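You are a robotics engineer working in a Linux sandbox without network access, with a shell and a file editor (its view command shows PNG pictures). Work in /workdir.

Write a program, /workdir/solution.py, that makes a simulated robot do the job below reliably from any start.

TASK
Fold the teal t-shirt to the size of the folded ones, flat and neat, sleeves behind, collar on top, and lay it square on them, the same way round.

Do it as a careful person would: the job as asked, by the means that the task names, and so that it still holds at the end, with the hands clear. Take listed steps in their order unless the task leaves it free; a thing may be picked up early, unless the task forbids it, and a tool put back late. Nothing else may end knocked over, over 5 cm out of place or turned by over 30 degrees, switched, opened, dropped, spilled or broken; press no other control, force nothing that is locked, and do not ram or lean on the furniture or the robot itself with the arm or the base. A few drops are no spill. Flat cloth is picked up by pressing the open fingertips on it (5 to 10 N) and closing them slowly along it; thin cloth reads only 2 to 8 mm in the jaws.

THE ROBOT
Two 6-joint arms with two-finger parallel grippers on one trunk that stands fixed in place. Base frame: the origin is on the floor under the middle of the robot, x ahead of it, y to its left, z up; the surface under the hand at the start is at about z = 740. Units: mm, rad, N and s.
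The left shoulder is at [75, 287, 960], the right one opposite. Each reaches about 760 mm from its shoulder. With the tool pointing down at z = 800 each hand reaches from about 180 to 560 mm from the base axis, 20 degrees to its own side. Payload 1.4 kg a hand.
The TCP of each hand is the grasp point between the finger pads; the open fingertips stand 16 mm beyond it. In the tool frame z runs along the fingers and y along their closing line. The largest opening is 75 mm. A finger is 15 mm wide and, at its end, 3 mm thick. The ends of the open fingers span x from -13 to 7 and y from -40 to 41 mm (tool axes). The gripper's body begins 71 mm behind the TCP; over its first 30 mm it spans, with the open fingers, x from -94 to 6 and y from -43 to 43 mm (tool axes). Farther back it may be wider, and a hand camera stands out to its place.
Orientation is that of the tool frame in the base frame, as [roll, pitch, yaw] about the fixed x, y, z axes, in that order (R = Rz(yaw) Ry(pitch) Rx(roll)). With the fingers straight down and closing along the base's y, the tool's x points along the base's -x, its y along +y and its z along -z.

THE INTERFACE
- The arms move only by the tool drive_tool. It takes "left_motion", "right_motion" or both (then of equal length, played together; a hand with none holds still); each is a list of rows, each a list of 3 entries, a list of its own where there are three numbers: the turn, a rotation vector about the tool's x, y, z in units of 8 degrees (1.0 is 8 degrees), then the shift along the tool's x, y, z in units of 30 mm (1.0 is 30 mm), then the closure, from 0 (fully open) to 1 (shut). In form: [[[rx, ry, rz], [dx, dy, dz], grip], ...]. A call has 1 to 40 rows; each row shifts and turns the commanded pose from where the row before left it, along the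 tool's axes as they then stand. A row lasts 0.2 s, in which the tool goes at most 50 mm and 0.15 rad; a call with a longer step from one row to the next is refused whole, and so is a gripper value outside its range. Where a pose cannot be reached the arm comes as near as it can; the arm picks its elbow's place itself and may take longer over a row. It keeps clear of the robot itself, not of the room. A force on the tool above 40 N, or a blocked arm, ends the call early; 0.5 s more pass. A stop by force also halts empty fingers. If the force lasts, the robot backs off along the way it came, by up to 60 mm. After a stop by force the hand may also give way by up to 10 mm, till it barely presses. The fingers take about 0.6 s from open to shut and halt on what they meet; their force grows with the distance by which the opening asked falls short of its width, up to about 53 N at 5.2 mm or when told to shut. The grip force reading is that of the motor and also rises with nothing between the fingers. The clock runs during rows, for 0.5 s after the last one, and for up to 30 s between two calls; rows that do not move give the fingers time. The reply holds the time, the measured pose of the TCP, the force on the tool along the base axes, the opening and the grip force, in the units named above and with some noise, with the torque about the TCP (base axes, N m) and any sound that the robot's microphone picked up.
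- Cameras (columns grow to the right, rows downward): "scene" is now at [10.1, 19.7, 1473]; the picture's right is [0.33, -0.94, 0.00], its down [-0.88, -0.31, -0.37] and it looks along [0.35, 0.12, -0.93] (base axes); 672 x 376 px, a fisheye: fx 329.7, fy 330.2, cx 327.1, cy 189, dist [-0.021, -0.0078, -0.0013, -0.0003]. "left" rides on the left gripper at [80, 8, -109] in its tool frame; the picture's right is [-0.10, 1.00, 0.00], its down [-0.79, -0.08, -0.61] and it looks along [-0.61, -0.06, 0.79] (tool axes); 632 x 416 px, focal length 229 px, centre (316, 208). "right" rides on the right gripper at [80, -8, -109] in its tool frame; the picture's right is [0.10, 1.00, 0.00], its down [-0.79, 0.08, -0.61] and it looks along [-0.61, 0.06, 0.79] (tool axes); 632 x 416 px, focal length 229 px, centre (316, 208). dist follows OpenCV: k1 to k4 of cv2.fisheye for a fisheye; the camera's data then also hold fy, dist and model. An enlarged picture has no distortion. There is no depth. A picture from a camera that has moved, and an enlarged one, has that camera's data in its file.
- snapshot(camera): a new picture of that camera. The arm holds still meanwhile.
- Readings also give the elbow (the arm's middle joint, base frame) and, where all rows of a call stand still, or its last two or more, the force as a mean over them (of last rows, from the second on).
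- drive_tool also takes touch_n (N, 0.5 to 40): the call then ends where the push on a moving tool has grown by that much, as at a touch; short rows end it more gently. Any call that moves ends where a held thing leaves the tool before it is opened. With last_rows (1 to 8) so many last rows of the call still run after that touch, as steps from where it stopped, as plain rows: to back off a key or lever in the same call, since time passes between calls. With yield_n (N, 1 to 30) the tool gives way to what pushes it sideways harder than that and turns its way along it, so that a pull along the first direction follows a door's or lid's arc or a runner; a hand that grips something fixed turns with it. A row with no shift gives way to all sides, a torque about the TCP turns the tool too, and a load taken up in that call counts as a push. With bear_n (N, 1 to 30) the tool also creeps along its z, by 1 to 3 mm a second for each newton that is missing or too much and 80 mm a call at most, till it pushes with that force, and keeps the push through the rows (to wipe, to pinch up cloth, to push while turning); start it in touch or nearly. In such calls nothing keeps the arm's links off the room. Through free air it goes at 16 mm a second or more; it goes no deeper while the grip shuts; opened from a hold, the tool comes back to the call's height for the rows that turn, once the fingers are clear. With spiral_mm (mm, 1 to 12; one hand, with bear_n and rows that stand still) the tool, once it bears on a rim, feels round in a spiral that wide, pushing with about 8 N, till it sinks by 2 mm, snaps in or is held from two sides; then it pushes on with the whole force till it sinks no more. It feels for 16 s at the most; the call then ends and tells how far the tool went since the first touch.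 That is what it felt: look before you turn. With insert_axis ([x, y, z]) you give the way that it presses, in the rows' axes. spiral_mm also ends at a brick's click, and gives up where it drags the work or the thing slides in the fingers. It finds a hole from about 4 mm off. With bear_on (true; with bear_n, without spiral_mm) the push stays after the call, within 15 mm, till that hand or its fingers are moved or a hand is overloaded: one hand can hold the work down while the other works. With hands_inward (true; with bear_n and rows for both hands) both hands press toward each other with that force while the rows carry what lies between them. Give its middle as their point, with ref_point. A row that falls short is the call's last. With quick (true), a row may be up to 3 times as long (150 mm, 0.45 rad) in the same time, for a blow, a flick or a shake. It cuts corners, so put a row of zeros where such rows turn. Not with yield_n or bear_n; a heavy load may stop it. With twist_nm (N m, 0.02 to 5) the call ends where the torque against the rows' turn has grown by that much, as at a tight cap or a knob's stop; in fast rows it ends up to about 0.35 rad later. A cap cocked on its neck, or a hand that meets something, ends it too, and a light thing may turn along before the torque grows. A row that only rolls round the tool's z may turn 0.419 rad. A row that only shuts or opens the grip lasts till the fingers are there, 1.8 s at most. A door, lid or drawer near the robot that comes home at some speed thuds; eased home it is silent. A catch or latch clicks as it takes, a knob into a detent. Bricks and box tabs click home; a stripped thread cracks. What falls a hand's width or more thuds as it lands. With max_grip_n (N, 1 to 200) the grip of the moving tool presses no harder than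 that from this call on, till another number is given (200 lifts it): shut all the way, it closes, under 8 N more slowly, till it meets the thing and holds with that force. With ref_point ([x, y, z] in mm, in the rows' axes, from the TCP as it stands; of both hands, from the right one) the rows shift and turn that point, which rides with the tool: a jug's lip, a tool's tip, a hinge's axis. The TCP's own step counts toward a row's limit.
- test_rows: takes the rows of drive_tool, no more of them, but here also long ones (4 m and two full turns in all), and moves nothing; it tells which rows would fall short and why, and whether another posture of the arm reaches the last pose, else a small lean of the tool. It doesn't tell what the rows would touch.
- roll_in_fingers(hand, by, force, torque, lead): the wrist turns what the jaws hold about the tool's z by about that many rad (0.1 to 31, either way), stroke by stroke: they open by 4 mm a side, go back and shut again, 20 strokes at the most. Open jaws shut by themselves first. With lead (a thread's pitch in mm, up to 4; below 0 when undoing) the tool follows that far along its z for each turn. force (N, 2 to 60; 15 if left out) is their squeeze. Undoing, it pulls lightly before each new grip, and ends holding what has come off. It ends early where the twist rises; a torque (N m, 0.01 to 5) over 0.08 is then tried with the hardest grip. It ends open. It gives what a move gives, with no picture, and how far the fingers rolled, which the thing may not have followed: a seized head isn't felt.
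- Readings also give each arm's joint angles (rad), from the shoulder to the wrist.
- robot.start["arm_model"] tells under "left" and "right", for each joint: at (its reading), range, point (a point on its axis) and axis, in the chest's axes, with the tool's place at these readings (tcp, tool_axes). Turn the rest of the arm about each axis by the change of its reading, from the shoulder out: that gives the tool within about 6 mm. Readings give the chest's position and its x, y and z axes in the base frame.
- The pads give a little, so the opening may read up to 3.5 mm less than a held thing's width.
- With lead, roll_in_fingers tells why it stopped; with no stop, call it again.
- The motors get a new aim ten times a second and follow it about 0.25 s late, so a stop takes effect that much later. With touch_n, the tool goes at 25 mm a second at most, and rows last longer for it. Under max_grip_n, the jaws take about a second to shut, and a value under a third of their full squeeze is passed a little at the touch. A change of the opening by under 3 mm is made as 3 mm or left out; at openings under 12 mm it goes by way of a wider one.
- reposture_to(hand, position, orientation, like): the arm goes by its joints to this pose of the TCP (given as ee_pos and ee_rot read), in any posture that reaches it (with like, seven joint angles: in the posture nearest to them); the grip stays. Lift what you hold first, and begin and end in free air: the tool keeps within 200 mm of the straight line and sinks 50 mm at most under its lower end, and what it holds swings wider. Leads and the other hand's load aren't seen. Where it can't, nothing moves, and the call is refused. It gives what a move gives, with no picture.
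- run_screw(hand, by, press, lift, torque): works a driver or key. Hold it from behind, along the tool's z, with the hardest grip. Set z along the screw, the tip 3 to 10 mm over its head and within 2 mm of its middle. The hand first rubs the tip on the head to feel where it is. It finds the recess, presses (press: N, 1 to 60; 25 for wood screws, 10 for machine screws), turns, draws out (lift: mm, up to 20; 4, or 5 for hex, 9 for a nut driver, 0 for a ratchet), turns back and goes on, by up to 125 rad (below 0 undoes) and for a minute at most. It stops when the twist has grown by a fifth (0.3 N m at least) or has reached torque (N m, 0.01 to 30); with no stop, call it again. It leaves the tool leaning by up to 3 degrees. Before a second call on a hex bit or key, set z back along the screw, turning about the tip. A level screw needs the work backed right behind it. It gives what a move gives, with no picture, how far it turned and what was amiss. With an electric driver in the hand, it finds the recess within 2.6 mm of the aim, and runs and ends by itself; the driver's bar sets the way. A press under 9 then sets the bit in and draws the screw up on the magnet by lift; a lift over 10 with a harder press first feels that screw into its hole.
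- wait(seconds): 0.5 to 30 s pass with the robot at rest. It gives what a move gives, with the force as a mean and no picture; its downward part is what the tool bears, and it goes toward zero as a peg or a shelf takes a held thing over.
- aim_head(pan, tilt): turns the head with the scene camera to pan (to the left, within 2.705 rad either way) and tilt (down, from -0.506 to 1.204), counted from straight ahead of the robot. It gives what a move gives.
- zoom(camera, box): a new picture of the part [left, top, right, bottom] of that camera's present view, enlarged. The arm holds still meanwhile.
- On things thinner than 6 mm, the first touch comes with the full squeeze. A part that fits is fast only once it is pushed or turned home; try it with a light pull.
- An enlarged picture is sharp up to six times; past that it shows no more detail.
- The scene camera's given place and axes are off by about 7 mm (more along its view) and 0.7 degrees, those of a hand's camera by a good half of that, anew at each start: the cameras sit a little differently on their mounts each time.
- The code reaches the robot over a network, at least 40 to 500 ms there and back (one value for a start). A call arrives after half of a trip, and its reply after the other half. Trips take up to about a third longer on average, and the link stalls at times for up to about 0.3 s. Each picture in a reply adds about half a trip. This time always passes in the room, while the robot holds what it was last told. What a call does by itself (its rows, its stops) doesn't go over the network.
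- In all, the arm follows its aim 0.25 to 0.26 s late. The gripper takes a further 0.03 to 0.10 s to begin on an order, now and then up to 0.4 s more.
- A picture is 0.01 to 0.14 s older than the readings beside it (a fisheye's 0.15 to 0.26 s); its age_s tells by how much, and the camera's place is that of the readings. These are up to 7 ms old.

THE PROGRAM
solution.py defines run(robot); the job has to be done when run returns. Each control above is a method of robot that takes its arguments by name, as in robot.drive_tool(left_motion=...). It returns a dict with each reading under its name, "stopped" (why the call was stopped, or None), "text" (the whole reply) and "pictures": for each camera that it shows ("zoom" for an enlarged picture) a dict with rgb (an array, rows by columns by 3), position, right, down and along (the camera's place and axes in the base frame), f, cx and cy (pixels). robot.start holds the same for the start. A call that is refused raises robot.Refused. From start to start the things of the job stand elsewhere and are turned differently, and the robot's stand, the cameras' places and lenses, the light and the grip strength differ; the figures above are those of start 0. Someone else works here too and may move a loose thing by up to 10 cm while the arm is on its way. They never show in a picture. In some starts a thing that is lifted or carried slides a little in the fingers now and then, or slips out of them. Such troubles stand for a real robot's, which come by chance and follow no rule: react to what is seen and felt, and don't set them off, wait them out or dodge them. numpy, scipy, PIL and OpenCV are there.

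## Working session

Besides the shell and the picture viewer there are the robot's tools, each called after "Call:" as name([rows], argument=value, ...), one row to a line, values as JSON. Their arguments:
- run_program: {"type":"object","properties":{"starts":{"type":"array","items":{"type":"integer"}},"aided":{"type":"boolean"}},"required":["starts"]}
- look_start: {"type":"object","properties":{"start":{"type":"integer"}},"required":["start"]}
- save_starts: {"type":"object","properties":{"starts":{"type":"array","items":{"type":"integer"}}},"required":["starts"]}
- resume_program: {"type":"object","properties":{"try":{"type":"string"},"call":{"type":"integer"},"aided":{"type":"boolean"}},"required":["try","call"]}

Start 0 reads:
clock: 0.0
left_ee_pos: [257.5, 94.8, 999.9]
left_ee_rot: [-3.138, 0.006, 3.131]
left_contact_force: [0.3, 0.8, 0.3]
left_ft_torque: [-0.02, 0.01, 0.0]
left_gripper_width: 74.9
left_finger_force: 0.0
left_joint angles: [0.707, 0.168, 0.0, 1.564, 1.403, 1.573, 0.696]
left_elbow: [109.1, 258.0, 1220.0]
right_ee_pos: [355.5, -172.0, 952.4]
right_ee_rot: [3.133, 0.004, -3.133]
right_contact_force: [0.3, -0.3, -0.7]
right_ft_torque: [0.0, 0.05, 0.0]
right_gripper_width: 74.9
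right_finger_force: 0.0
right_joint angles: [0.36, 0.347, 0.0, 1.525, 1.264, 1.564, 0.349]
right_elbow: [162.9, -261.0, 1208.0]
chest position: [0.1, 0.1, 960.1]
chest axes: [[1.0, 0.0, 0.0], [0.0, 1.0, 0.0], [0.0, 0.0, 1.0]]
head pan, tilt: [0.337, 1.194]
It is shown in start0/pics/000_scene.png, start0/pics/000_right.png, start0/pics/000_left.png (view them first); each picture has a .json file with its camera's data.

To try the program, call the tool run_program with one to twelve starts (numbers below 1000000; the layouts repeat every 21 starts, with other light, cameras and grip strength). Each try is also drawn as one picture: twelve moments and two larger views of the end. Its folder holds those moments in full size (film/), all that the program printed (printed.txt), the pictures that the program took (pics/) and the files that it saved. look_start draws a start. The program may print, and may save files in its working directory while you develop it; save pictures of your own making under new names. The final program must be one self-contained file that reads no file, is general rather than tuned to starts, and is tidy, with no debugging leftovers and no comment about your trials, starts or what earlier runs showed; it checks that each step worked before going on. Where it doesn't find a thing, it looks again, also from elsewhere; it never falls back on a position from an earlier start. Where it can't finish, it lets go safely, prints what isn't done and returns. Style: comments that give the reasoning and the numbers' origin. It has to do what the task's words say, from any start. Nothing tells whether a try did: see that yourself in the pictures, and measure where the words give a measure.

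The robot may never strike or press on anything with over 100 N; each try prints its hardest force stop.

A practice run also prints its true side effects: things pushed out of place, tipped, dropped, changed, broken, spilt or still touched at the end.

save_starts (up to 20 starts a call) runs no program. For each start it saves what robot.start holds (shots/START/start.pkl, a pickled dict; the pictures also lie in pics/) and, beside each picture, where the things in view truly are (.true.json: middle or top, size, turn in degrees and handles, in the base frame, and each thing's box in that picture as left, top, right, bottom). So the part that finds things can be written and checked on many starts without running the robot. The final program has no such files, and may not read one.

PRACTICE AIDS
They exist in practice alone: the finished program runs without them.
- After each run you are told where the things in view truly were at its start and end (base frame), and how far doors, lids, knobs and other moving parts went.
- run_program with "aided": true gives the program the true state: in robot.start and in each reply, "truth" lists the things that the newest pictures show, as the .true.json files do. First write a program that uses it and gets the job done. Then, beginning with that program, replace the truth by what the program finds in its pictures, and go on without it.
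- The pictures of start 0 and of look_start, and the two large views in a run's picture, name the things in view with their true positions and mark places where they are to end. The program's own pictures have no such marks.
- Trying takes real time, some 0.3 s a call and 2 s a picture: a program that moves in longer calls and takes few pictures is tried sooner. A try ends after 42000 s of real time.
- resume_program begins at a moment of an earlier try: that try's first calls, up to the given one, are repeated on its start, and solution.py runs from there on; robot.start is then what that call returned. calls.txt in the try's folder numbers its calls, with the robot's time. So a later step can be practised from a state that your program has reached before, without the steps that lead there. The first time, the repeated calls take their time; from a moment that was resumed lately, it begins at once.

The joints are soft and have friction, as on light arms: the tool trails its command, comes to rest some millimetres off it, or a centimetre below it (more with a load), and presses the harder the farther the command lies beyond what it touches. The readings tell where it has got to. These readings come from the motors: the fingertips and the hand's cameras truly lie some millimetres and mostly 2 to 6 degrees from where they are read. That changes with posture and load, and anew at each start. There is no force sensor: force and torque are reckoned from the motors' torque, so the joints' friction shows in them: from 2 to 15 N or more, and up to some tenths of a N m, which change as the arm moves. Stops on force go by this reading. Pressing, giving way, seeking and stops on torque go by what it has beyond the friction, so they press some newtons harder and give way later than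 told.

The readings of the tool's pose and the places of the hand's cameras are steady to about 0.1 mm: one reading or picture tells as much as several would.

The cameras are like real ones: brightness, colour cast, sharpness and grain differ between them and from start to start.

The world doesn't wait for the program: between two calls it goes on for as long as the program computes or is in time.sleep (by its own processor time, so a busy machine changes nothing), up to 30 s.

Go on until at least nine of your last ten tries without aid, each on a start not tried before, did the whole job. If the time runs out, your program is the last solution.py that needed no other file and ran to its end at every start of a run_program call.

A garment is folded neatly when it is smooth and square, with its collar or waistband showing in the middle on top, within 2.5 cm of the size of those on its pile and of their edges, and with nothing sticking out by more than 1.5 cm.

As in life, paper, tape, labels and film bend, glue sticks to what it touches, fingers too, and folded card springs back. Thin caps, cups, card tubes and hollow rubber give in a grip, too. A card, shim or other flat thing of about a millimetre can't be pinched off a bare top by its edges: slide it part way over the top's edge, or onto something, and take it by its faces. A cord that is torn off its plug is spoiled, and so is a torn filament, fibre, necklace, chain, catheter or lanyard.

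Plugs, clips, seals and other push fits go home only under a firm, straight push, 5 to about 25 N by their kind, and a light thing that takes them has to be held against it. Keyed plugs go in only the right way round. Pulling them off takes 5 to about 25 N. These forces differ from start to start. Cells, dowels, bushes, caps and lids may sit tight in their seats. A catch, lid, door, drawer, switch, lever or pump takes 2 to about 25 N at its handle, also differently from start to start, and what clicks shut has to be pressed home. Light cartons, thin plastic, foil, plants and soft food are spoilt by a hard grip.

```bash
cd /workdir; ls -laR . | head -50; cat start0/pics/*.json; nproc; free -g; python3 -V
```

```text
.:
total 16
drwxr-xr-x  4 agent agent 4096 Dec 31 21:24 .
drwxr-xr-x 22 root  root  4096 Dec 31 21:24 ..
drwxr-xr-x  2 agent agent 4096 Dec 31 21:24 pics
drwxr-xr-x  3 agent agent 4096 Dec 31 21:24 start0

./pics:
total 8
drwxr-xr-x 2 agent agent 4096 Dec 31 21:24 .
drwxr-xr-x 4 agent agent 4096 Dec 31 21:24 ..

./start0:
total 12
drwxr-xr-x 3 agent agent 4096 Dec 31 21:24 .
drwxr-xr-x 4 agent agent 4096 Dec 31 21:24 ..
drwxr-xr-x 2 agent agent 4096 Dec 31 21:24 pics

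./start0/pics:
total 928
drwxr-xr-x 2 agent agent   4096 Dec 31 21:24 .
drwxr-xr-x 3 agent agent   4096 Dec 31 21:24 ..
-rw-r--r-- 1 agent agent    196 Jan  1  1970 000_left.json
-rw-r--r-- 1 agent agent 307734 Jan  1  1970 000_left.png
-rw-r--r-- 1 agent agent    195 Jan  1  1970 000_right.json
-rw-r--r-- 1 agent agent 298204 Jan  1  1970 000_right.png
-rw-r--r-- 1 agent agent    271 Jan  1  1970 000_scene.json
-rw-r--r-- 1 agent agent 319277 Jan  1  1970 000_scene.png
{"position": [176.0, 103.5, 1107.9], "right": [0.1082, 0.9941, -0.0015], "down": [0.7827, -0.0842, 0.6167], "along": [0.613, -0.068, -0.7871], "f": 228.6, "cx": 316.0, "cy": 208.0, "age_s": 0.017}{"position": [274.0, -180.9, 1060.7], "right": [-0.107, 0.9942, 0.0086], "down": [0.7842, 0.0791, 0.6155], "along": [0.6112, 0.0726, -0.7881], "f": 228.6, "cx": 316.0, "cy": 208.0, "age_s": 0.02}{"position": [10.1, 19.7, 1473.0], "right": [0.3307, -0.9437, 0.0], "down": [-0.8774, -0.3075, -0.3684], "along": [0.3476, 0.1218, -0.9297], "f": 329.7, "cx": 327.1, "cy": 189.0, "fy": 330.2, "dist": [-0.021, -0.0078, -0.0013, -0.0003], "model": "fisheye", "age_s": 0.17}2
               total        used        free      shared  buff/cache   available
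Mem:               3           0           3           0           0           3
Swap:              0           0           0
Python 3.13.15
```

View /workdir/start0/pics/000_scene.png

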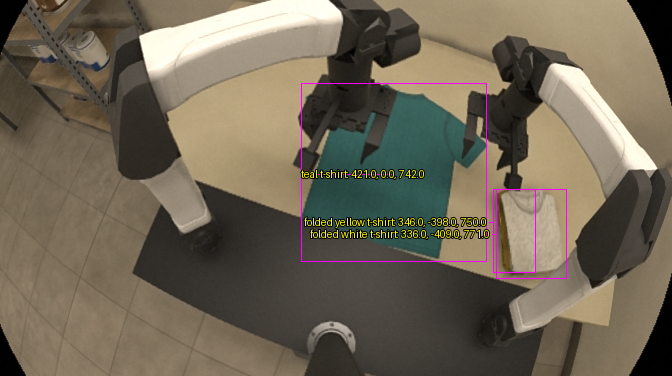

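View /workdir/start0/pics/000_right.png

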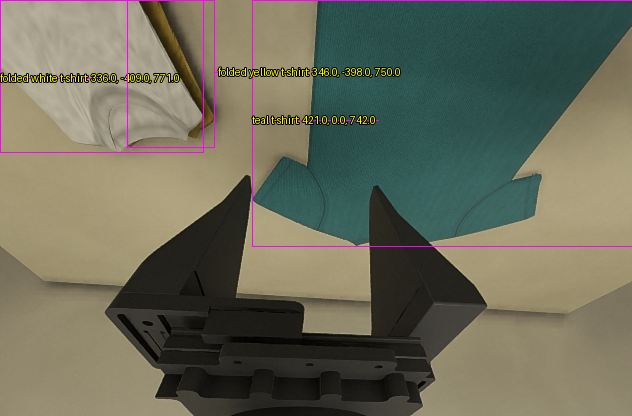

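View /workdir/start0/pics/000_left.png

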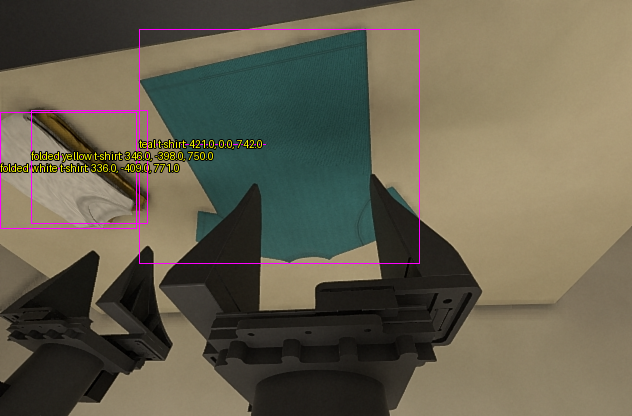

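Call:
save_starts(starts=[0,1,2,3,4,5,6,7,8,9,10,11,12,13,14,15,16,17,18,19])

```text
shots/0: start.pkl, pics/000_scene.true.json, pics/000_right.true.json, pics/000_left.true.json
shots/1: start.pkl, pics/000_scene.true.json, pics/000_right.true.json, pics/000_left.true.json
shots/2: start.pkl, pics/000_scene.true.json, pics/000_right.true.json, pics/000_left.true.json
shots/3: start.pkl, pics/000_scene.true.json, pics/000_right.true.json, pics/000_left.true.json
shots/4: start.pkl, pics/000_scene.true.json, pics/000_right.true.json, pics/000_left.true.json
shots/5: start.pkl, pics/000_scene.true.json, pics/000_right.true.json, pics/000_left.true.json
shots/6: start.pkl, pics/000_scene.true.json, pics/000_right.true.json, pics/000_left.true.json
shots/7: start.pkl, pics/000_scene.true.json, pics/000_right.true.json, pics/000_left.true.json
shots/8: start.pkl, pics/000_scene.true.json, pics/000_right.true.json, pics/000_left.true.json
shots/9: start.pkl, pics/000_scene.true.json, pics/000_right.true.json, pics/000_left.true.json
shots/10: start.pkl, pics/000_scene.true.json, pics/000_right.true.json, pics/000_left.true.json
shots/11: start.pkl, pics/000_scene.true.json, pics/000_right.true.json, pics/000_left.true.json
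shots/12: start.pkl, pics/000_scene.true.json, pics/000_right.true.json, pics/000_left.true.json
shots/13: start.pkl, pics/000_scene.true.json, pics/000_right.true.json, pics/000_left.true.json
shots/14: start.pkl, pics/000_scene.true.json, pics/000_right.true.json, pics/000_left.true.json
shots/15: start.pkl, pics/000_scene.true.json, pics/000_right.true.json, pics/000_left.true.json
shots/16: start.pkl, pics/000_scene.true.json, pics/000_right.true.json, pics/000_left.true.json
shots/17: start.pkl, pics/000_scene.true.json, pics/000_right.true.json, pics/000_left.true.json
shots/18: start.pkl, pics/000_scene.true.json, pics/000_right.true.json, pics/000_left.true.json
shots/19: start.pkl, pics/000_scene.true.json, pics/000_right.true.json, pics/000_left.true.json
```

Call:
look_start(start=1)

```text
clock: 0.0
left_ee_pos: [285.7, 176.4, 1014.0]
left_ee_rot: [3.138, 0.008, 3.133]
left_contact_force: [0.7, -0.4, -0.5]
left_ft_torque: [0.02, 0.02, 0.04]
left_gripper_width: 74.9
left_finger_force: 0.2
left_joint angles: [0.435, 0.096, 0.0, 1.588, 1.45, 1.576, 0.426]
left_elbow: [101.0, 280.9, 1223.0]
right_ee_pos: [269.2, -56.6, 985.8]
right_ee_rot: [-3.142, 0.01, -3.135]
right_contact_force: [-1.3, 0.5, -0.6]
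right_ft_torque: [-0.02, -0.01, 0.0]
right_gripper_width: 74.9
right_finger_force: 0.1
right_joint angles: [0.77, 0.3, 0.0, 1.456, 1.381, 1.58, 0.763]
right_elbow: [130.1, -232.2, 1212.1]
chest position: [-0.1, -0.0, 959.9]
chest axes: [[1.0, 0.0004, 0.0], [-0.0004, 1.0, 0.0], [0.0, 0.0, 1.0]]
head pan, tilt: [0.188, 1.201]
pictures: runs/002_start1/pics/000_scene.png, runs/002_start1/pics/000_right.png, runs/002_start1/pics/000_left.png
```

```bash
cd /workdir; for i in 0 1 2; do cat shots/$i/pics/000_scene.true.json; echo; done; python3 -c "
import pickle
d=pickle.load(open('shots/0/start.pkl','rb'))
for k,v in d.items():
    if k=='pictures':
        for c,p in v.items(): print(c,{a:(b.shape if a=='rgb' else b) for a,b in p.items()})
    else: print(repr(k),v)
"; pip list 2>/dev/null
python3 -c "
from PIL import Image
for k in range(2):
  W=Image.new('RGB',(672*3,376*4))
  for j in range(12):
    i=k*12+j
    if i<20: W.paste(Image.open(f'shots/{i}/pics/000_scene.png'),((j%3)*672,(j//3)*376))
  W.save(f'pics/all{k}.png')
"
```

```text
{"time_s": 0.0, "things": [{"name": "teal t-shirt", "centre": [421.0, 0.0, 742.0], "corners": [[181.0, 154.0, 742.0], [199.0, -178.0, 742.0], [549.0, -246.0, 743.0], [523.0, 258.0, 743.0]], "top_z": 748.0, "own_corners": [[199.0, -178.0, 742.0], [181.0, 154.0, 742.0], [523.0, 258.0, 743.0], [549.0, -246.0, 743.0]], "lies_open": 1.0, "neck": [624.0, 11.0, 742.0], "box": [301, 83, 486, 261]}, {"name": "folded white t-shirt", "centre": [336.0, -409.0, 771.0], "size": [189.0, 229.0, 21.0], "yaw": -73.0, "tilt": 0, "foot_top_z": [761.0, 782.0], "box": [496, 189, 566, 278]}, {"name": "folded yellow t-shirt", "centre": [346.0, -398.0, 750.0], "size": [189.0, 229.0, 21.0], "yaw": -75.0, "tilt": 0, "foot_top_z": [738.0, 762.0], "box": [493, 189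, 535, 272]}]}
{"time_s": 0.0, "things": [{"name": "teal t-shirt", "centre": [421.0, 50.0, 742.0], "corners": [[181.0, 205.0, 742.0], [199.0, -128.0, 742.0], [549.0, -196.0, 743.0], [523.0, 309.0, 743.0]], "top_z": 748.0, "own_corners": [[199.0, -128.0, 742.0], [181.0, 205.0, 742.0], [523.0, 309.0, 743.0], [549.0, -196.0, 743.0]], "lies_open": 1.0, "neck": [624.0, 61.0, 742.0], "box": [251, 77, 421, 241]}, {"name": "folded white t-shirt", "centre": [289.0, -291.0, 771.0], "size": [189.0, 229.0, 21.0], "yaw": -93.0, "tilt": 0, "foot_top_z": [761.0, 782.0], "box": [434, 166, 505, 263]}, {"name": "folded yellow t-shirt", "centre": [299.0, -290.0, 750.0], "size": [189.0, 229.0, 21.0], "yaw": -95.0, "tilt": 0, "foot_top_z": [738.0, 762.0], "box": [428, 166, 454, 248]}]}
{"time_s": 0.0, "things": [{"name": "teal t-shirt", "centre": [421.0, 0.0, 742.0], "corners": [[181.0, 154.0, 742.0], [199.0, -178.0, 742.0], [549.0, -246.0, 743.0], [523.0, 258.0, 743.0]], "top_z": 748.0, "own_corners": [[199.0, -178.0, 742.0], [181.0, 154.0, 742.0], [523.0, 258.0, 743.0], [549.0, -246.0, 743.0]], "lies_open": 1.0, "neck": [624.0, 11.0, 742.0], "box": [189, 135, 366, 308]}, {"name": "folded white t-shirt", "centre": [340.0, -376.0, 771.0], "size": [189.0, 229.0, 21.0], "yaw": -108.0, "tilt": 0, "foot_top_z": [761.0, 782.0], "box": [384, 154, 450, 230]}, {"name": "folded yellow t-shirt", "centre": [350.0, -374.0, 750.0], "size": [189.0, 229.0, 21.0], "yaw": -111.0, "tilt": 0, "foot_top_z": [738.0, 762.0], "box": [382, 160, 447, 231]}]}
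'stopped' None
'text' clock: 0.0
left_ee_pos: [257.5, 94.8, 999.9]
left_ee_rot: [-3.138, 0.006, 3.131]
left_contact_force: [0.3, 0.8, 0.3]
left_ft_torque: [-0.02, 0.01, 0.0]
left_gripper_width: 74.9
left_finger_force: 0.0
left_joint angles: [0.707, 0.168, 0.0, 1.564, 1.403, 1.573, 0.696]
left_elbow: [109.1, 258.0, 1220.0]
right_ee_pos: [355.5, -172.0, 952.4]
right_ee_rot: [3.133, 0.004, -3.133]
right_contact_force: [0.3, -0.3, -0.7]
right_ft_torque: [0.0, 0.05, 0.0]
right_gripper_width: 74.9
right_finger_force: 0.0
right_joint angles: [0.36, 0.347, 0.0, 1.525, 1.264, 1.564, 0.349]
right_elbow: [162.9, -261.0, 1208.0]
chest position: [0.1, 0.1, 960.1]
chest axes: [[1.0, 0.0, 0.0], [0.0, 1.0, 0.0], [0.0, 0.0, 1.0]]
head pan, tilt: [0.337, 1.194]
'clock' 0.0
'left_ee_pos' [257.5, 94.8, 999.9]
'left_ee_rot' [-3.138, 0.006, 3.131]
'left_contact_force' [0.3, 0.8, 0.3]
'left_ft_torque' [-0.02, 0.01, 0.0]
'left_gripper_width' 74.9
'left_finger_force' 0.0
'left_joint angles' [0.707, 0.168, 0.0, 1.564, 1.403, 1.573, 0.696]
'left_elbow' [109.1, 258.0, 1220.0]
'right_ee_pos' [355.5, -172.0, 952.4]
'right_ee_rot' [3.133, 0.004, -3.133]
'right_contact_force' [0.3, -0.3, -0.7]
'right_ft_torque' [0.0, 0.05, 0.0]
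'right_gripper_width' 74.9
'right_finger_force' 0.0
'right_joint angles' [0.36, 0.347, 0.0, 1.525, 1.264, 1.564, 0.349]
'right_elbow' [162.9, -261.0, 1208.0]
'chest position' [0.1, 0.1, 960.1]
'chest axes' [[1.0, 0.0, 0.0], [0.0, 1.0, 0.0], [0.0, 0.0, 1.0]]
'head pan, tilt' [0.337, 1.194]
scene {'position': array([  10.1,   19.7, 1473. ]), 'right': array([ 0.3307, -0.9437,  0.    ]), 'down': array([-0.8774, -0.3075, -0.3684]), 'along': array([ 0.3476,  0.1218, -0.9297]), 'f': 329.7, 'cx': 327.1, 'cy': 189.0, 'fy': 330.2, 'dist': array([-0.021 , -0.0078, -0.0013, -0.0003]), 'model': 'fisheye', 'age_s': 0.17, 'rgb': (376, 672, 3)}
right {'position': array([ 274. , -180.9, 1060.7]), 'right': array([-0.107 ,  0.9942,  0.0086]), 'down': array([0.7842, 0.0791, 0.6155]), 'along': array([ 0.6112,  0.0726, -0.7881]), 'f': 228.6, 'cx': 316.0, 'cy': 208.0, 'age_s': 0.02, 'rgb': (416, 632, 3)}
left {'position': array([ 176. ,  103.5, 1107.9]), 'right': array([ 0.1082,  0.9941, -0.0015]), 'down': array([ 0.7827, -0.0842,  0.6167]), 'along': array([ 0.613 , -0.068 , -0.7871]), 'f': 228.6, 'cx': 316.0, 'cy': 208.0, 'age_s': 0.017, 'rgb': (416, 632, 3)}
'arm_model' {'left': {'at': [0.70651, 0.16808, 0.0, 1.56329, 1.40412, 1.57254, 0.69569], 'range': [[-2.58309, 3.01942], [-1.53589, 2.05949], [0.0, 0.0], [0.03491, 3.05433], [-1.53589, 1.53589], [0.03491, 3.10669], [-2.05949, 2.05949]], 'point': [[60.0, 300.0, -40.9], [75.2, 287.0, 0.0], [75.2, 287.0, 0.0], [108.8, 258.3, 260.3], [300.0, 95.1, 280.3], [330.5, 69.2, 206.6], [300.6, 94.7, 171.1]], 'axis': [[0.0, 0.0, -1.0], [0.6492, 0.7607, 0.0], [0.0, 0.0, 0.0], [0.6492, 0.7607, 0.0], [0.6492, 0.7607, 0.0], [0.7606, -0.6491, 0.0062], [-0.0058, 0.0027, 1.0]], 'slides': [False, False, False, False, False, False, False], 'tcp': [257.4, 94.9,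 39.8], 'tool_axes': [[-0.9999, 0.0107, -0.0058], [0.0107, 0.9999, -0.0027], [0.0058, -0.0027, -1.0]]}, 'right': {'at': [0.35867, 0.34697, 0.0, 1.52472, 1.26344, 1.56416, 0.34907], 'range': [[-2.58309, 3.01942], [-1.53589, 2.05949], [0.0, 0.0], [0.03491, 3.05433], [-1.53589, 1.53589], [0.03491, 3.10669], [-2.05949, 2.05949]], 'point': [[60.0, -300.0, -40.9], [78.7, -293.0, 0.0], [78.7, -293.0, 0.0], [162.8, -261.4, 248.3], [398.5, -173.1, 233.0], [436.0, -159.0, 159.2], [399.1, -172.6, 123.7]], 'axis': [[0.0, 0.0, 1.0], [-0.351, 0.9364, 0.0], [0.0, 0.0, 0.0], [-0.351, 0.9364, 0.0], [-0.351, 0.9364, 0.0], [-0.9363, -0.351, -0.0065], [0.0037, 0.0085, -1.0]], 'slides': [False, False, False, False, False, False, False], 'tcp': [355.6, -171.9, -7.5], 'tool_axes': [[-0.9999, -0.0096, -0.0038], [-0.0096, 0.9999, 0.0085], [0.0037, 0.0085, -1.0]]}}
```

View /workdir/pics/all0.png

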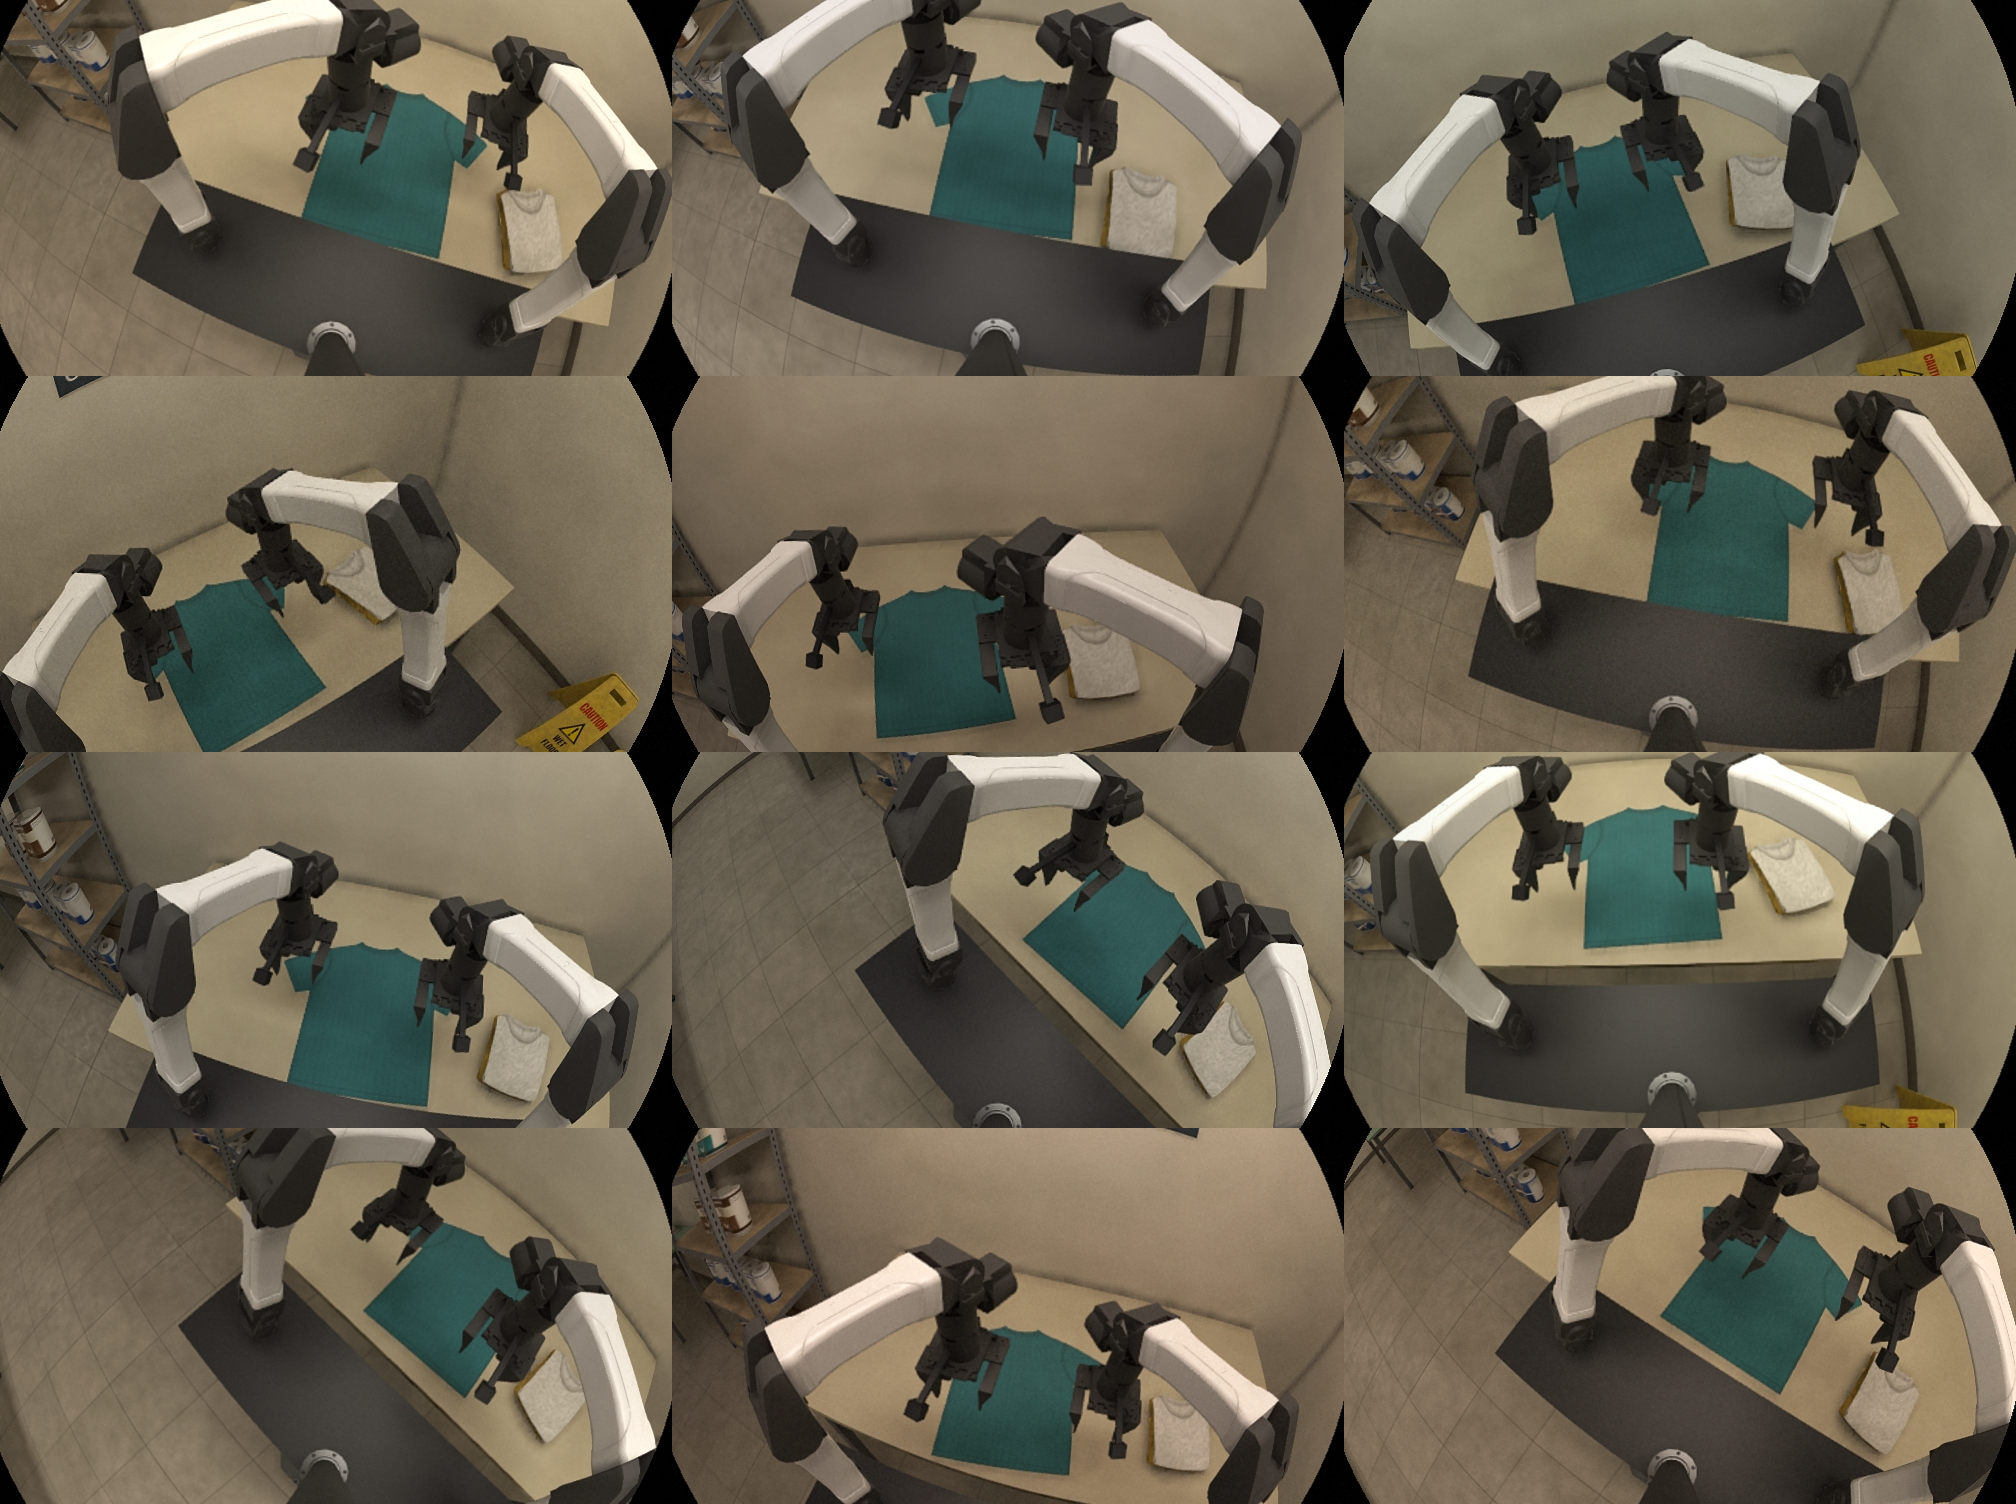

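View /workdir/pics/all1.png

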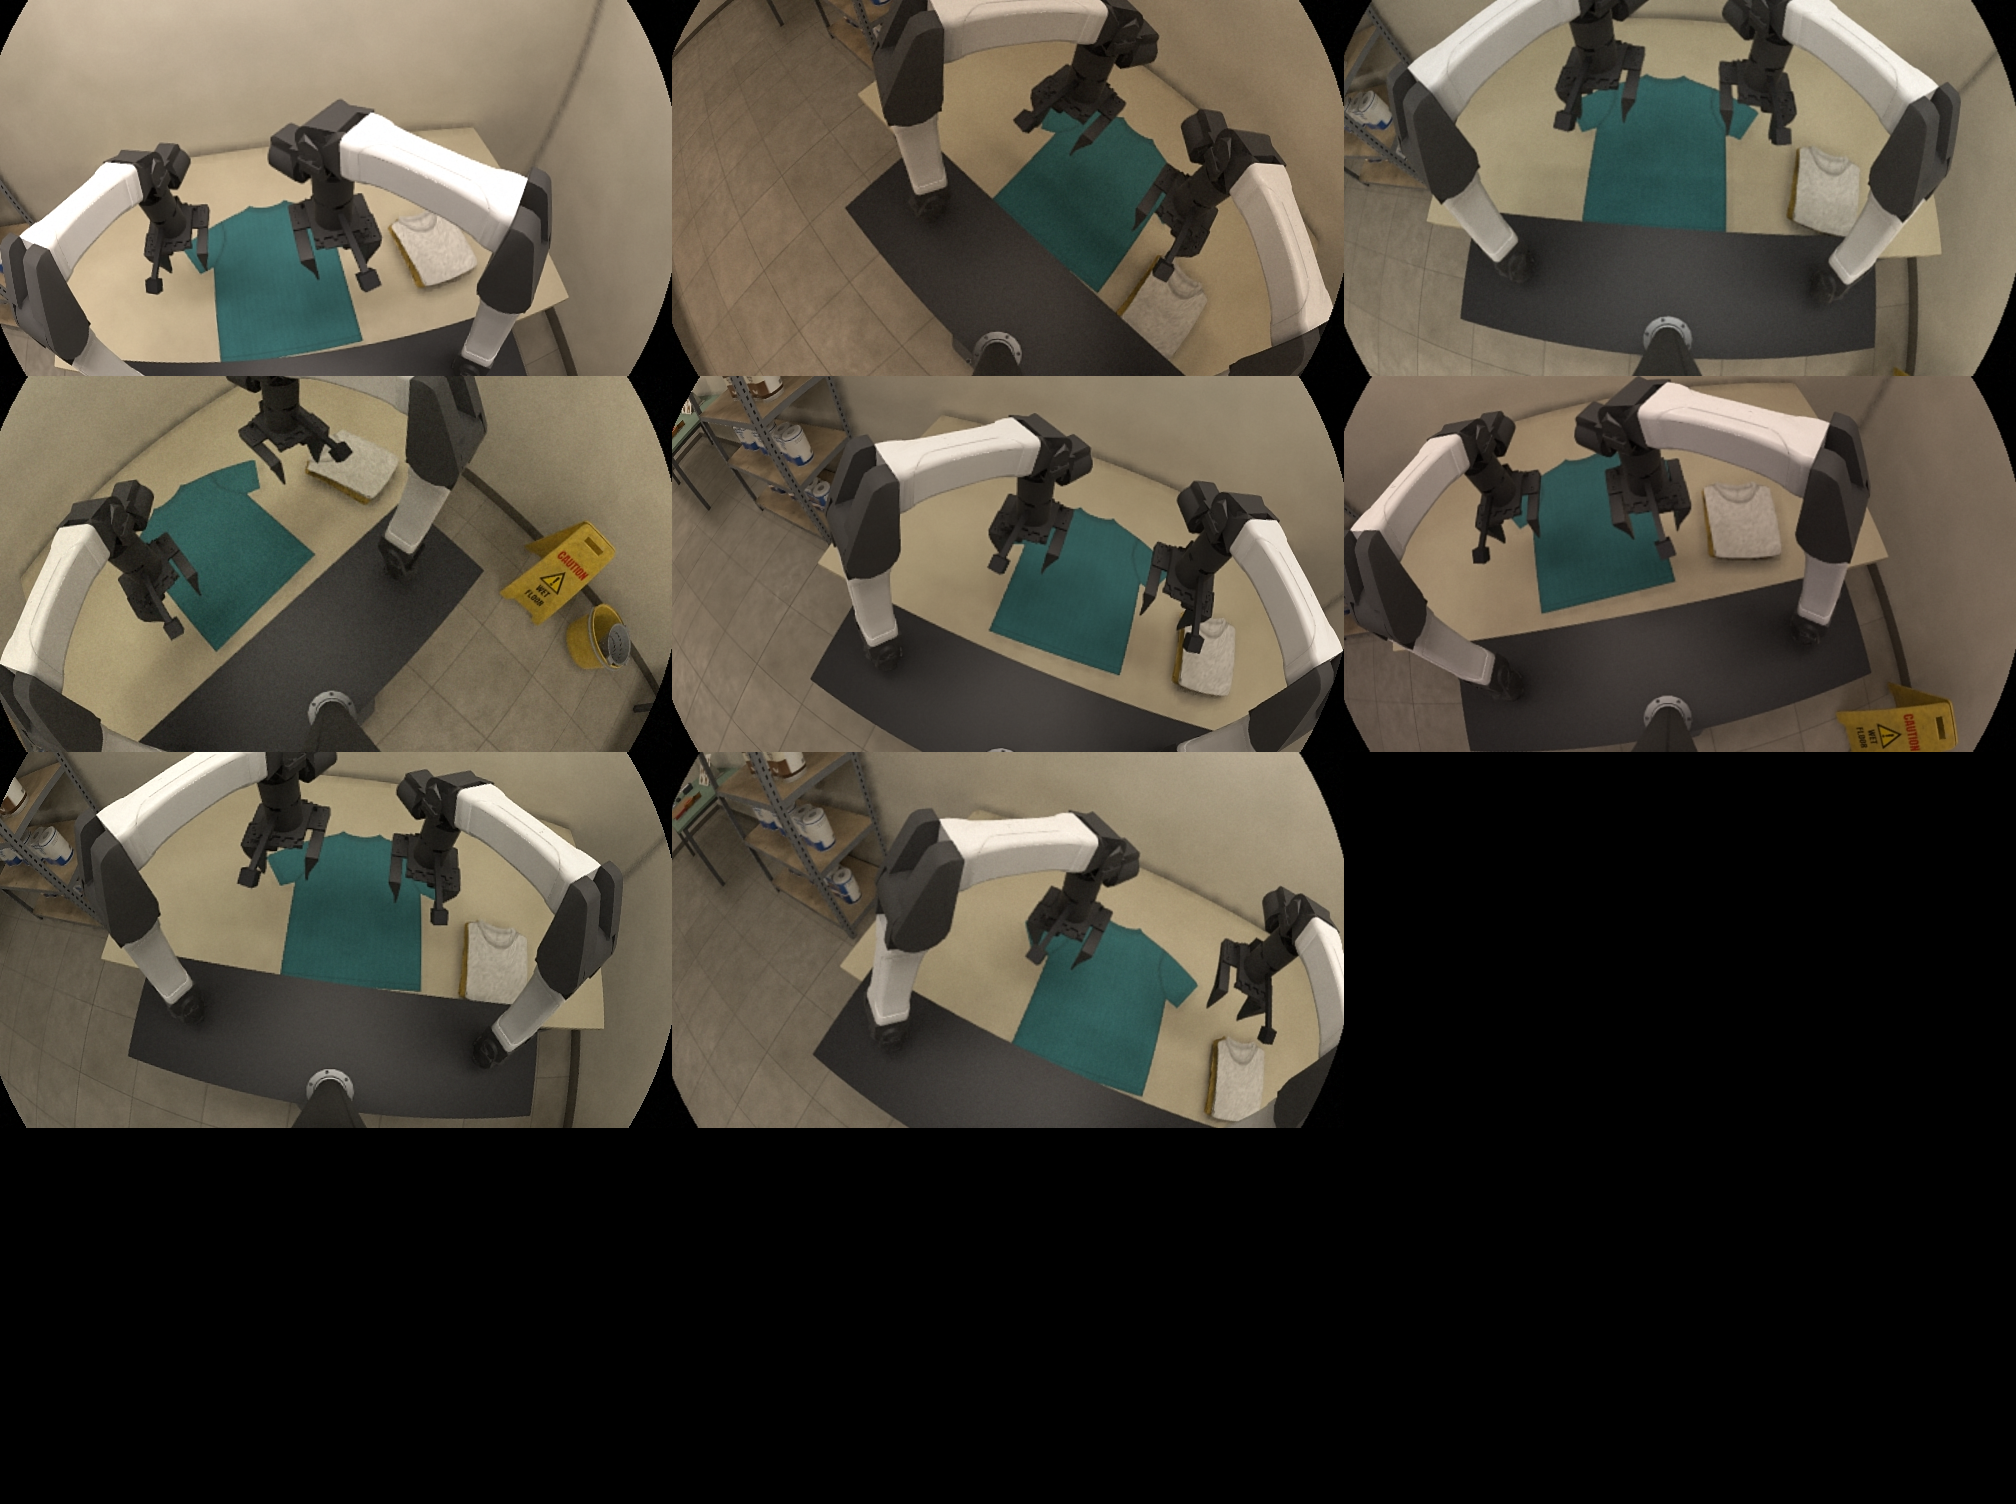

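```bash
cd /workdir; python3 -c "
import json,pickle
for i in range(20):
    T={}
    for c in ['left','right','scene']:
        for t in json.load(open(f'shots/{i}/pics/000_{c}.true.json'))['things']: T[t['name']]=t
    d=pickle.load(open(f'shots/{i}/start.pkl','rb'))
    s=T['teal t-shirt']
    print(i,s['centre'],s['own_corners'],s['neck'])
    print('    ',[(k.split()[1],t['centre'],t['size'],t['yaw']) for k,t in T.items() if k!='teal t-shirt'], d['chest position'], d['pictures']['scene']['position'], d['pictures']['scene']['f'])
"; python3 -c "
import numpy,scipy,cv2,PIL; print(numpy.__version__,scipy.__version__,cv2.__version__,PIL.__version__)"; python3 -c "import matplotlib" ; which gcc cc g++ clang; python3 -c "import mujoco"; python3 -c "import numba"
```

```text
0 [421.0, 0.0, 742.0] [[199.0, -178.0, 742.0], [181.0, 154.0, 742.0], [523.0, 258.0, 743.0], [549.0, -246.0, 743.0]] [624.0, 11.0, 742.0]
     [('white', [336.0, -409.0, 771.0], [189.0, 229.0, 21.0], -73.0), ('yellow', [346.0, -398.0, 750.0], [189.0, 229.0, 21.0], -75.0)] [0.1, 0.1, 960.1] [  10.1   19.7 1473. ] 329.7
1 [421.0, 50.0, 742.0] [[199.0, -128.0, 742.0], [181.0, 205.0, 742.0], [523.0, 309.0, 743.0], [549.0, -196.0, 743.0]] [624.0, 61.0, 742.0]
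     [('white', [289.0, -291.0, 771.0], [189.0, 229.0, 21.0], -93.0), ('yellow', [299.0, -290.0, 750.0], [189.0, 229.0, 21.0], -95.0)] [-0.1, -0.0, 959.9] [  11.8   11.  1472.6] 329.7
2 [421.0, 0.0, 742.0] [[199.0, -178.0, 742.0], [181.0, 154.0, 742.0], [523.0, 258.0, 743.0], [549.0, -246.0, 743.0]] [624.0, 11.0, 742.0]
     [('white', [340.0, -376.0, 771.0], [189.0, 229.0, 21.0], -108.0), ('yellow', [350.0, -374.0, 750.0], [189.0, 229.0, 21.0], -111.0)] [0.0, -0.1, 960.1] [  21.7  -19.6 1482.2] 329.7
3 [448.0, -11.0, 742.0] [[225.0, -189.0, 742.0], [208.0, 144.0, 742.0], [550.0, 247.0, 743.0], [576.0, -257.0, 743.0]] [651.0, 0.0, 742.0]
     [('white', [410.0, -454.0, 771.0], [189.0, 229.0, 21.0], -76.0), ('yellow', [420.0, -441.0, 750.0], [189.0, 229.0, 21.0], -79.0)] [-0.2, -0.2, 959.9] [  22.4  -45.  1495.3] 329.7
4 [501.0, 118.0, 742.0] [[291.0, -75.0, 742.0], [252.0, 256.0, 742.0], [586.0, 382.0, 743.0], [644.0, -119.0, 743.0]] [702.0, 142.0, 742.0]
     [('white', [415.0, -307.0, 771.0], [189.0, 229.0, 21.0], -93.0), ('yellow', [425.0, -307.0, 750.0], [189.0, 229.0, 21.0], -96.0)] [-0.0, -0.1, 960.1] [  41.3   -7.9 1504.3] 329.7
5 [421.0, -50.0, 742.0] [[199.0, -228.0, 742.0], [181.0, 104.0, 742.0], [523.0, 208.0, 743.0], [549.0, -296.0, 743.0]] [624.0, -39.0, 742.0]
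     [('white', [306.0, -453.0, 771.0], [189.0, 229.0, 21.0], -75.0), ('yellow', [316.0, -441.0, 750.0], [189.0, 229.0, 21.0], -78.0)] [0.0, 0.0, 960.1] [  12.    10.5 1472.6] 329.7
6 [421.0, 0.0, 742.0] [[199.0, -178.0, 742.0], [181.0, 154.0, 742.0], [523.0, 258.0, 743.0], [549.0, -246.0, 743.0]] [624.0, 11.0, 742.0]
     [('white', [353.0, -408.0, 771.0], [189.0, 229.0, 21.0], -105.0), ('yellow', [362.0, -408.0, 750.0], [189.0, 229.0, 21.0], -107.0)] [0.2, 0.1, 960.0] [  32.4   19.9 1494. ] 329.7
7 [527.0, 133.0, 742.0] [[305.0, -46.0, 742.0], [287.0, 287.0, 742.0], [628.0, 391.0, 743.0], [655.0, -113.0, 743.0]] [730.0, 143.0, 742.0]
     [('white', [458.0, -290.0, 771.0], [189.0, 229.0, 21.0], -103.0), ('yellow', [468.0, -291.0, 750.0], [189.0, 229.0, 21.0], -105.0)] [-0.0, -0.1, 960.0] [  -2.8   49.8 1478. ] 329.7
8 [521.0, 51.0, 742.0] [[299.0, -128.0, 742.0], [281.0, 205.0, 742.0], [623.0, 309.0, 743.0], [649.0, -195.0, 743.0]] [724.0, 61.0, 742.0]
     [('white', [478.0, -333.0, 771.0], [189.0, 229.0, 21.0], -72.0), ('yellow', [487.0, -322.0, 750.0], [189.0, 229.0, 21.0], -75.0)] [0.0, -0.1, 960.1] [ 1.3600e+01 -1.2000e+00  1.4731e+03] 329.7
9 [521.0, 51.0, 742.0] [[299.0, -128.0, 742.0], [281.0, 205.0, 742.0], [623.0, 309.0, 743.0], [649.0, -195.0, 743.0]] [724.0, 61.0, 742.0]
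     [('white', [481.0, -329.0, 771.0], [189.0, 229.0, 21.0], -103.0), ('yellow', [491.0, -330.0, 750.0], [189.0, 229.0, 21.0], -106.0)] [0.1, -0.0, 960.1] [  -4.8   42.9 1471.2] 329.7
10 [506.0, 126.0, 742.0] [[300.0, -71.0, 742.0], [253.0, 258.0, 742.0], [584.0, 392.0, 743.0], [655.0, -108.0, 743.0]] [707.0, 155.0, 742.0]
     [('white', [467.0, -352.0, 771.0], [189.0, 229.0, 21.0], -88.0), ('yellow', [477.0, -348.0, 750.0], [189.0, 229.0, 21.0], -91.0)] [0.1, 0.0, 960.0] [  36.9   25.5 1502.7] 329.7
11 [451.0, 48.0, 742.0] [[217.0, -115.0, 742.0], [222.0, 218.0, 742.0], [569.0, 299.0, 743.0], [562.0, -206.0, 743.0]] [654.0, 45.0, 742.0]
     [('white', [337.0, -369.0, 771.0], [189.0, 229.0, 21.0], -98.0), ('yellow', [347.0, -373.0, 750.0], [189.0, 229.0, 21.0], -101.0)] [-0.1, 0.1, 960.0] [   2.5   33.2 1472.5] 329.7
12 [421.0, 50.0, 742.0] [[199.0, -128.0, 742.0], [181.0, 205.0, 742.0], [523.0, 309.0, 743.0], [549.0, -196.0, 743.0]] [624.0, 61.0, 742.0]
     [('white', [409.0, -367.0, 771.0], [189.0, 229.0, 21.0], -81.0), ('yellow', [420.0, -356.0, 750.0], [189.0, 229.0, 21.0], -84.0)] [-0.0, -0.1, 960.0] [  35.3  -13.2 1496.1] 329.7
13 [421.0, 100.0, 742.0] [[199.0, -78.0, 742.0], [181.0, 255.0, 742.0], [523.0, 359.0, 743.0], [549.0, -146.0, 743.0]] [624.0, 111.0, 742.0]
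     [('white', [276.0, -231.0, 771.0], [189.0, 229.0, 21.0], -88.0), ('yellow', [286.0, -227.0, 750.0], [189.0, 229.0, 21.0], -91.0)] [-0.0, -0.1, 960.0] [  -2.2   42.8 1474.3] 329.7
14 [412.0, 53.0, 742.0] [[183.0, -117.0, 742.0], [178.0, 216.0, 742.0], [523.0, 307.0, 743.0], [530.0, -198.0, 743.0]] [615.0, 56.0, 742.0]
     [('white', [304.0, -371.0, 771.0], [189.0, 229.0, 21.0], -102.0), ('yellow', [314.0, -373.0, 750.0], [189.0, 229.0, 21.0], -105.0)] [-0.2, -0.1, 959.9] [  12.7    4.3 1472.5] 329.7
15 [465.0, -51.0, 742.0] [[241.0, -227.0, 742.0], [227.0, 105.0, 742.0], [568.0, 206.0, 743.0], [591.0, -298.0, 743.0]] [668.0, -42.0, 742.0]
     [('white', [362.0, -482.0, 771.0], [189.0, 229.0, 21.0], -77.0), ('yellow', [373.0, -470.0, 750.0], [189.0, 229.0, 21.0], -80.0)] [0.3, -0.0, 960.0] [  -3.8  -41.  1472.6] 329.7
16 [471.0, 0.0, 742.0] [[249.0, -178.0, 742.0], [231.0, 154.0, 742.0], [573.0, 258.0, 743.0], [599.0, -246.0, 743.0]] [674.0, 11.0, 742.0]
     [('white', [381.0, -400.0, 771.0], [189.0, 229.0, 21.0], -85.0), ('yellow', [393.0, -392.0, 750.0], [189.0, 229.0, 21.0], -87.0)] [0.0, 0.1, 959.9] [  18.2   28.9 1482.1] 329.7
17 [471.0, 101.0, 742.0] [[249.0, -78.0, 742.0], [231.0, 255.0, 742.0], [573.0, 359.0, 743.0], [599.0, -146.0, 743.0]] [674.0, 111.0, 742.0]
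     [('white', [372.0, -275.0, 771.0], [189.0, 229.0, 21.0], -99.0), ('yellow', [382.0, -278.0, 750.0], [189.0, 229.0, 21.0], -101.0)] [-0.1, -0.1, 960.0] [  11.5  -12.5 1472.5] 329.7
18 [421.0, 0.0, 742.0] [[199.0, -178.0, 742.0], [181.0, 155.0, 742.0], [523.0, 259.0, 743.0], [549.0, -246.0, 743.0]] [624.0, 11.0, 742.0]
     [('white', [287.0, -370.0, 771.0], [189.0, 229.0, 21.0], -94.0), ('yellow', [297.0, -371.0, 750.0], [189.0, 229.0, 21.0], -97.0)] [0.1, -0.0, 960.0] [  12.1    9.1 1472.5] 329.7
19 [416.0, -50.0, 742.0] [[199.0, -235.0, 742.0], [172.0, 97.0, 742.0], [510.0, 210.0, 743.0], [551.0, -293.0, 743.0]] [618.0, -34.0, 742.0]
     [('white', [324.0, -491.0, 771.0], [189.0, 229.0, 21.0], -79.0), ('yellow', [335.0, -479.0, 750.0], [189.0, 229.0, 21.0], -82.0)] [-0.1, 0.0, 960.1] [  18.1   32.5 1483.6] 329.7
2.3.5 1.16.1 4.12.0 12.3.0Traceback (most recent call last):
  File "<string>", line 1, in <module>
    import matplotlib
ModuleNotFoundError: No module named 'matplotlib'
which: no gcc in (/usr/local/sbin:/usr/local/bin:/usr/sbin:/usr/bin:/sbin:/bin)
which: no cc in (/usr/local/sbin:/usr/local/bin:/usr/sbin:/usr/bin:/sbin:/bin)
which: no g++ in (/usr/local/sbin:/usr/local/bin:/usr/sbin:/usr/bin:/sbin:/bin)
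which: no clang in (/usr/local/sbin:/usr/local/bin:/usr/sbin:/usr/bin:/sbin:/bin)
Traceback (most recent call last):
  File "<string>", line 1, in <module>
    import numba
ModuleNotFoundError: No module named 'numba'
```

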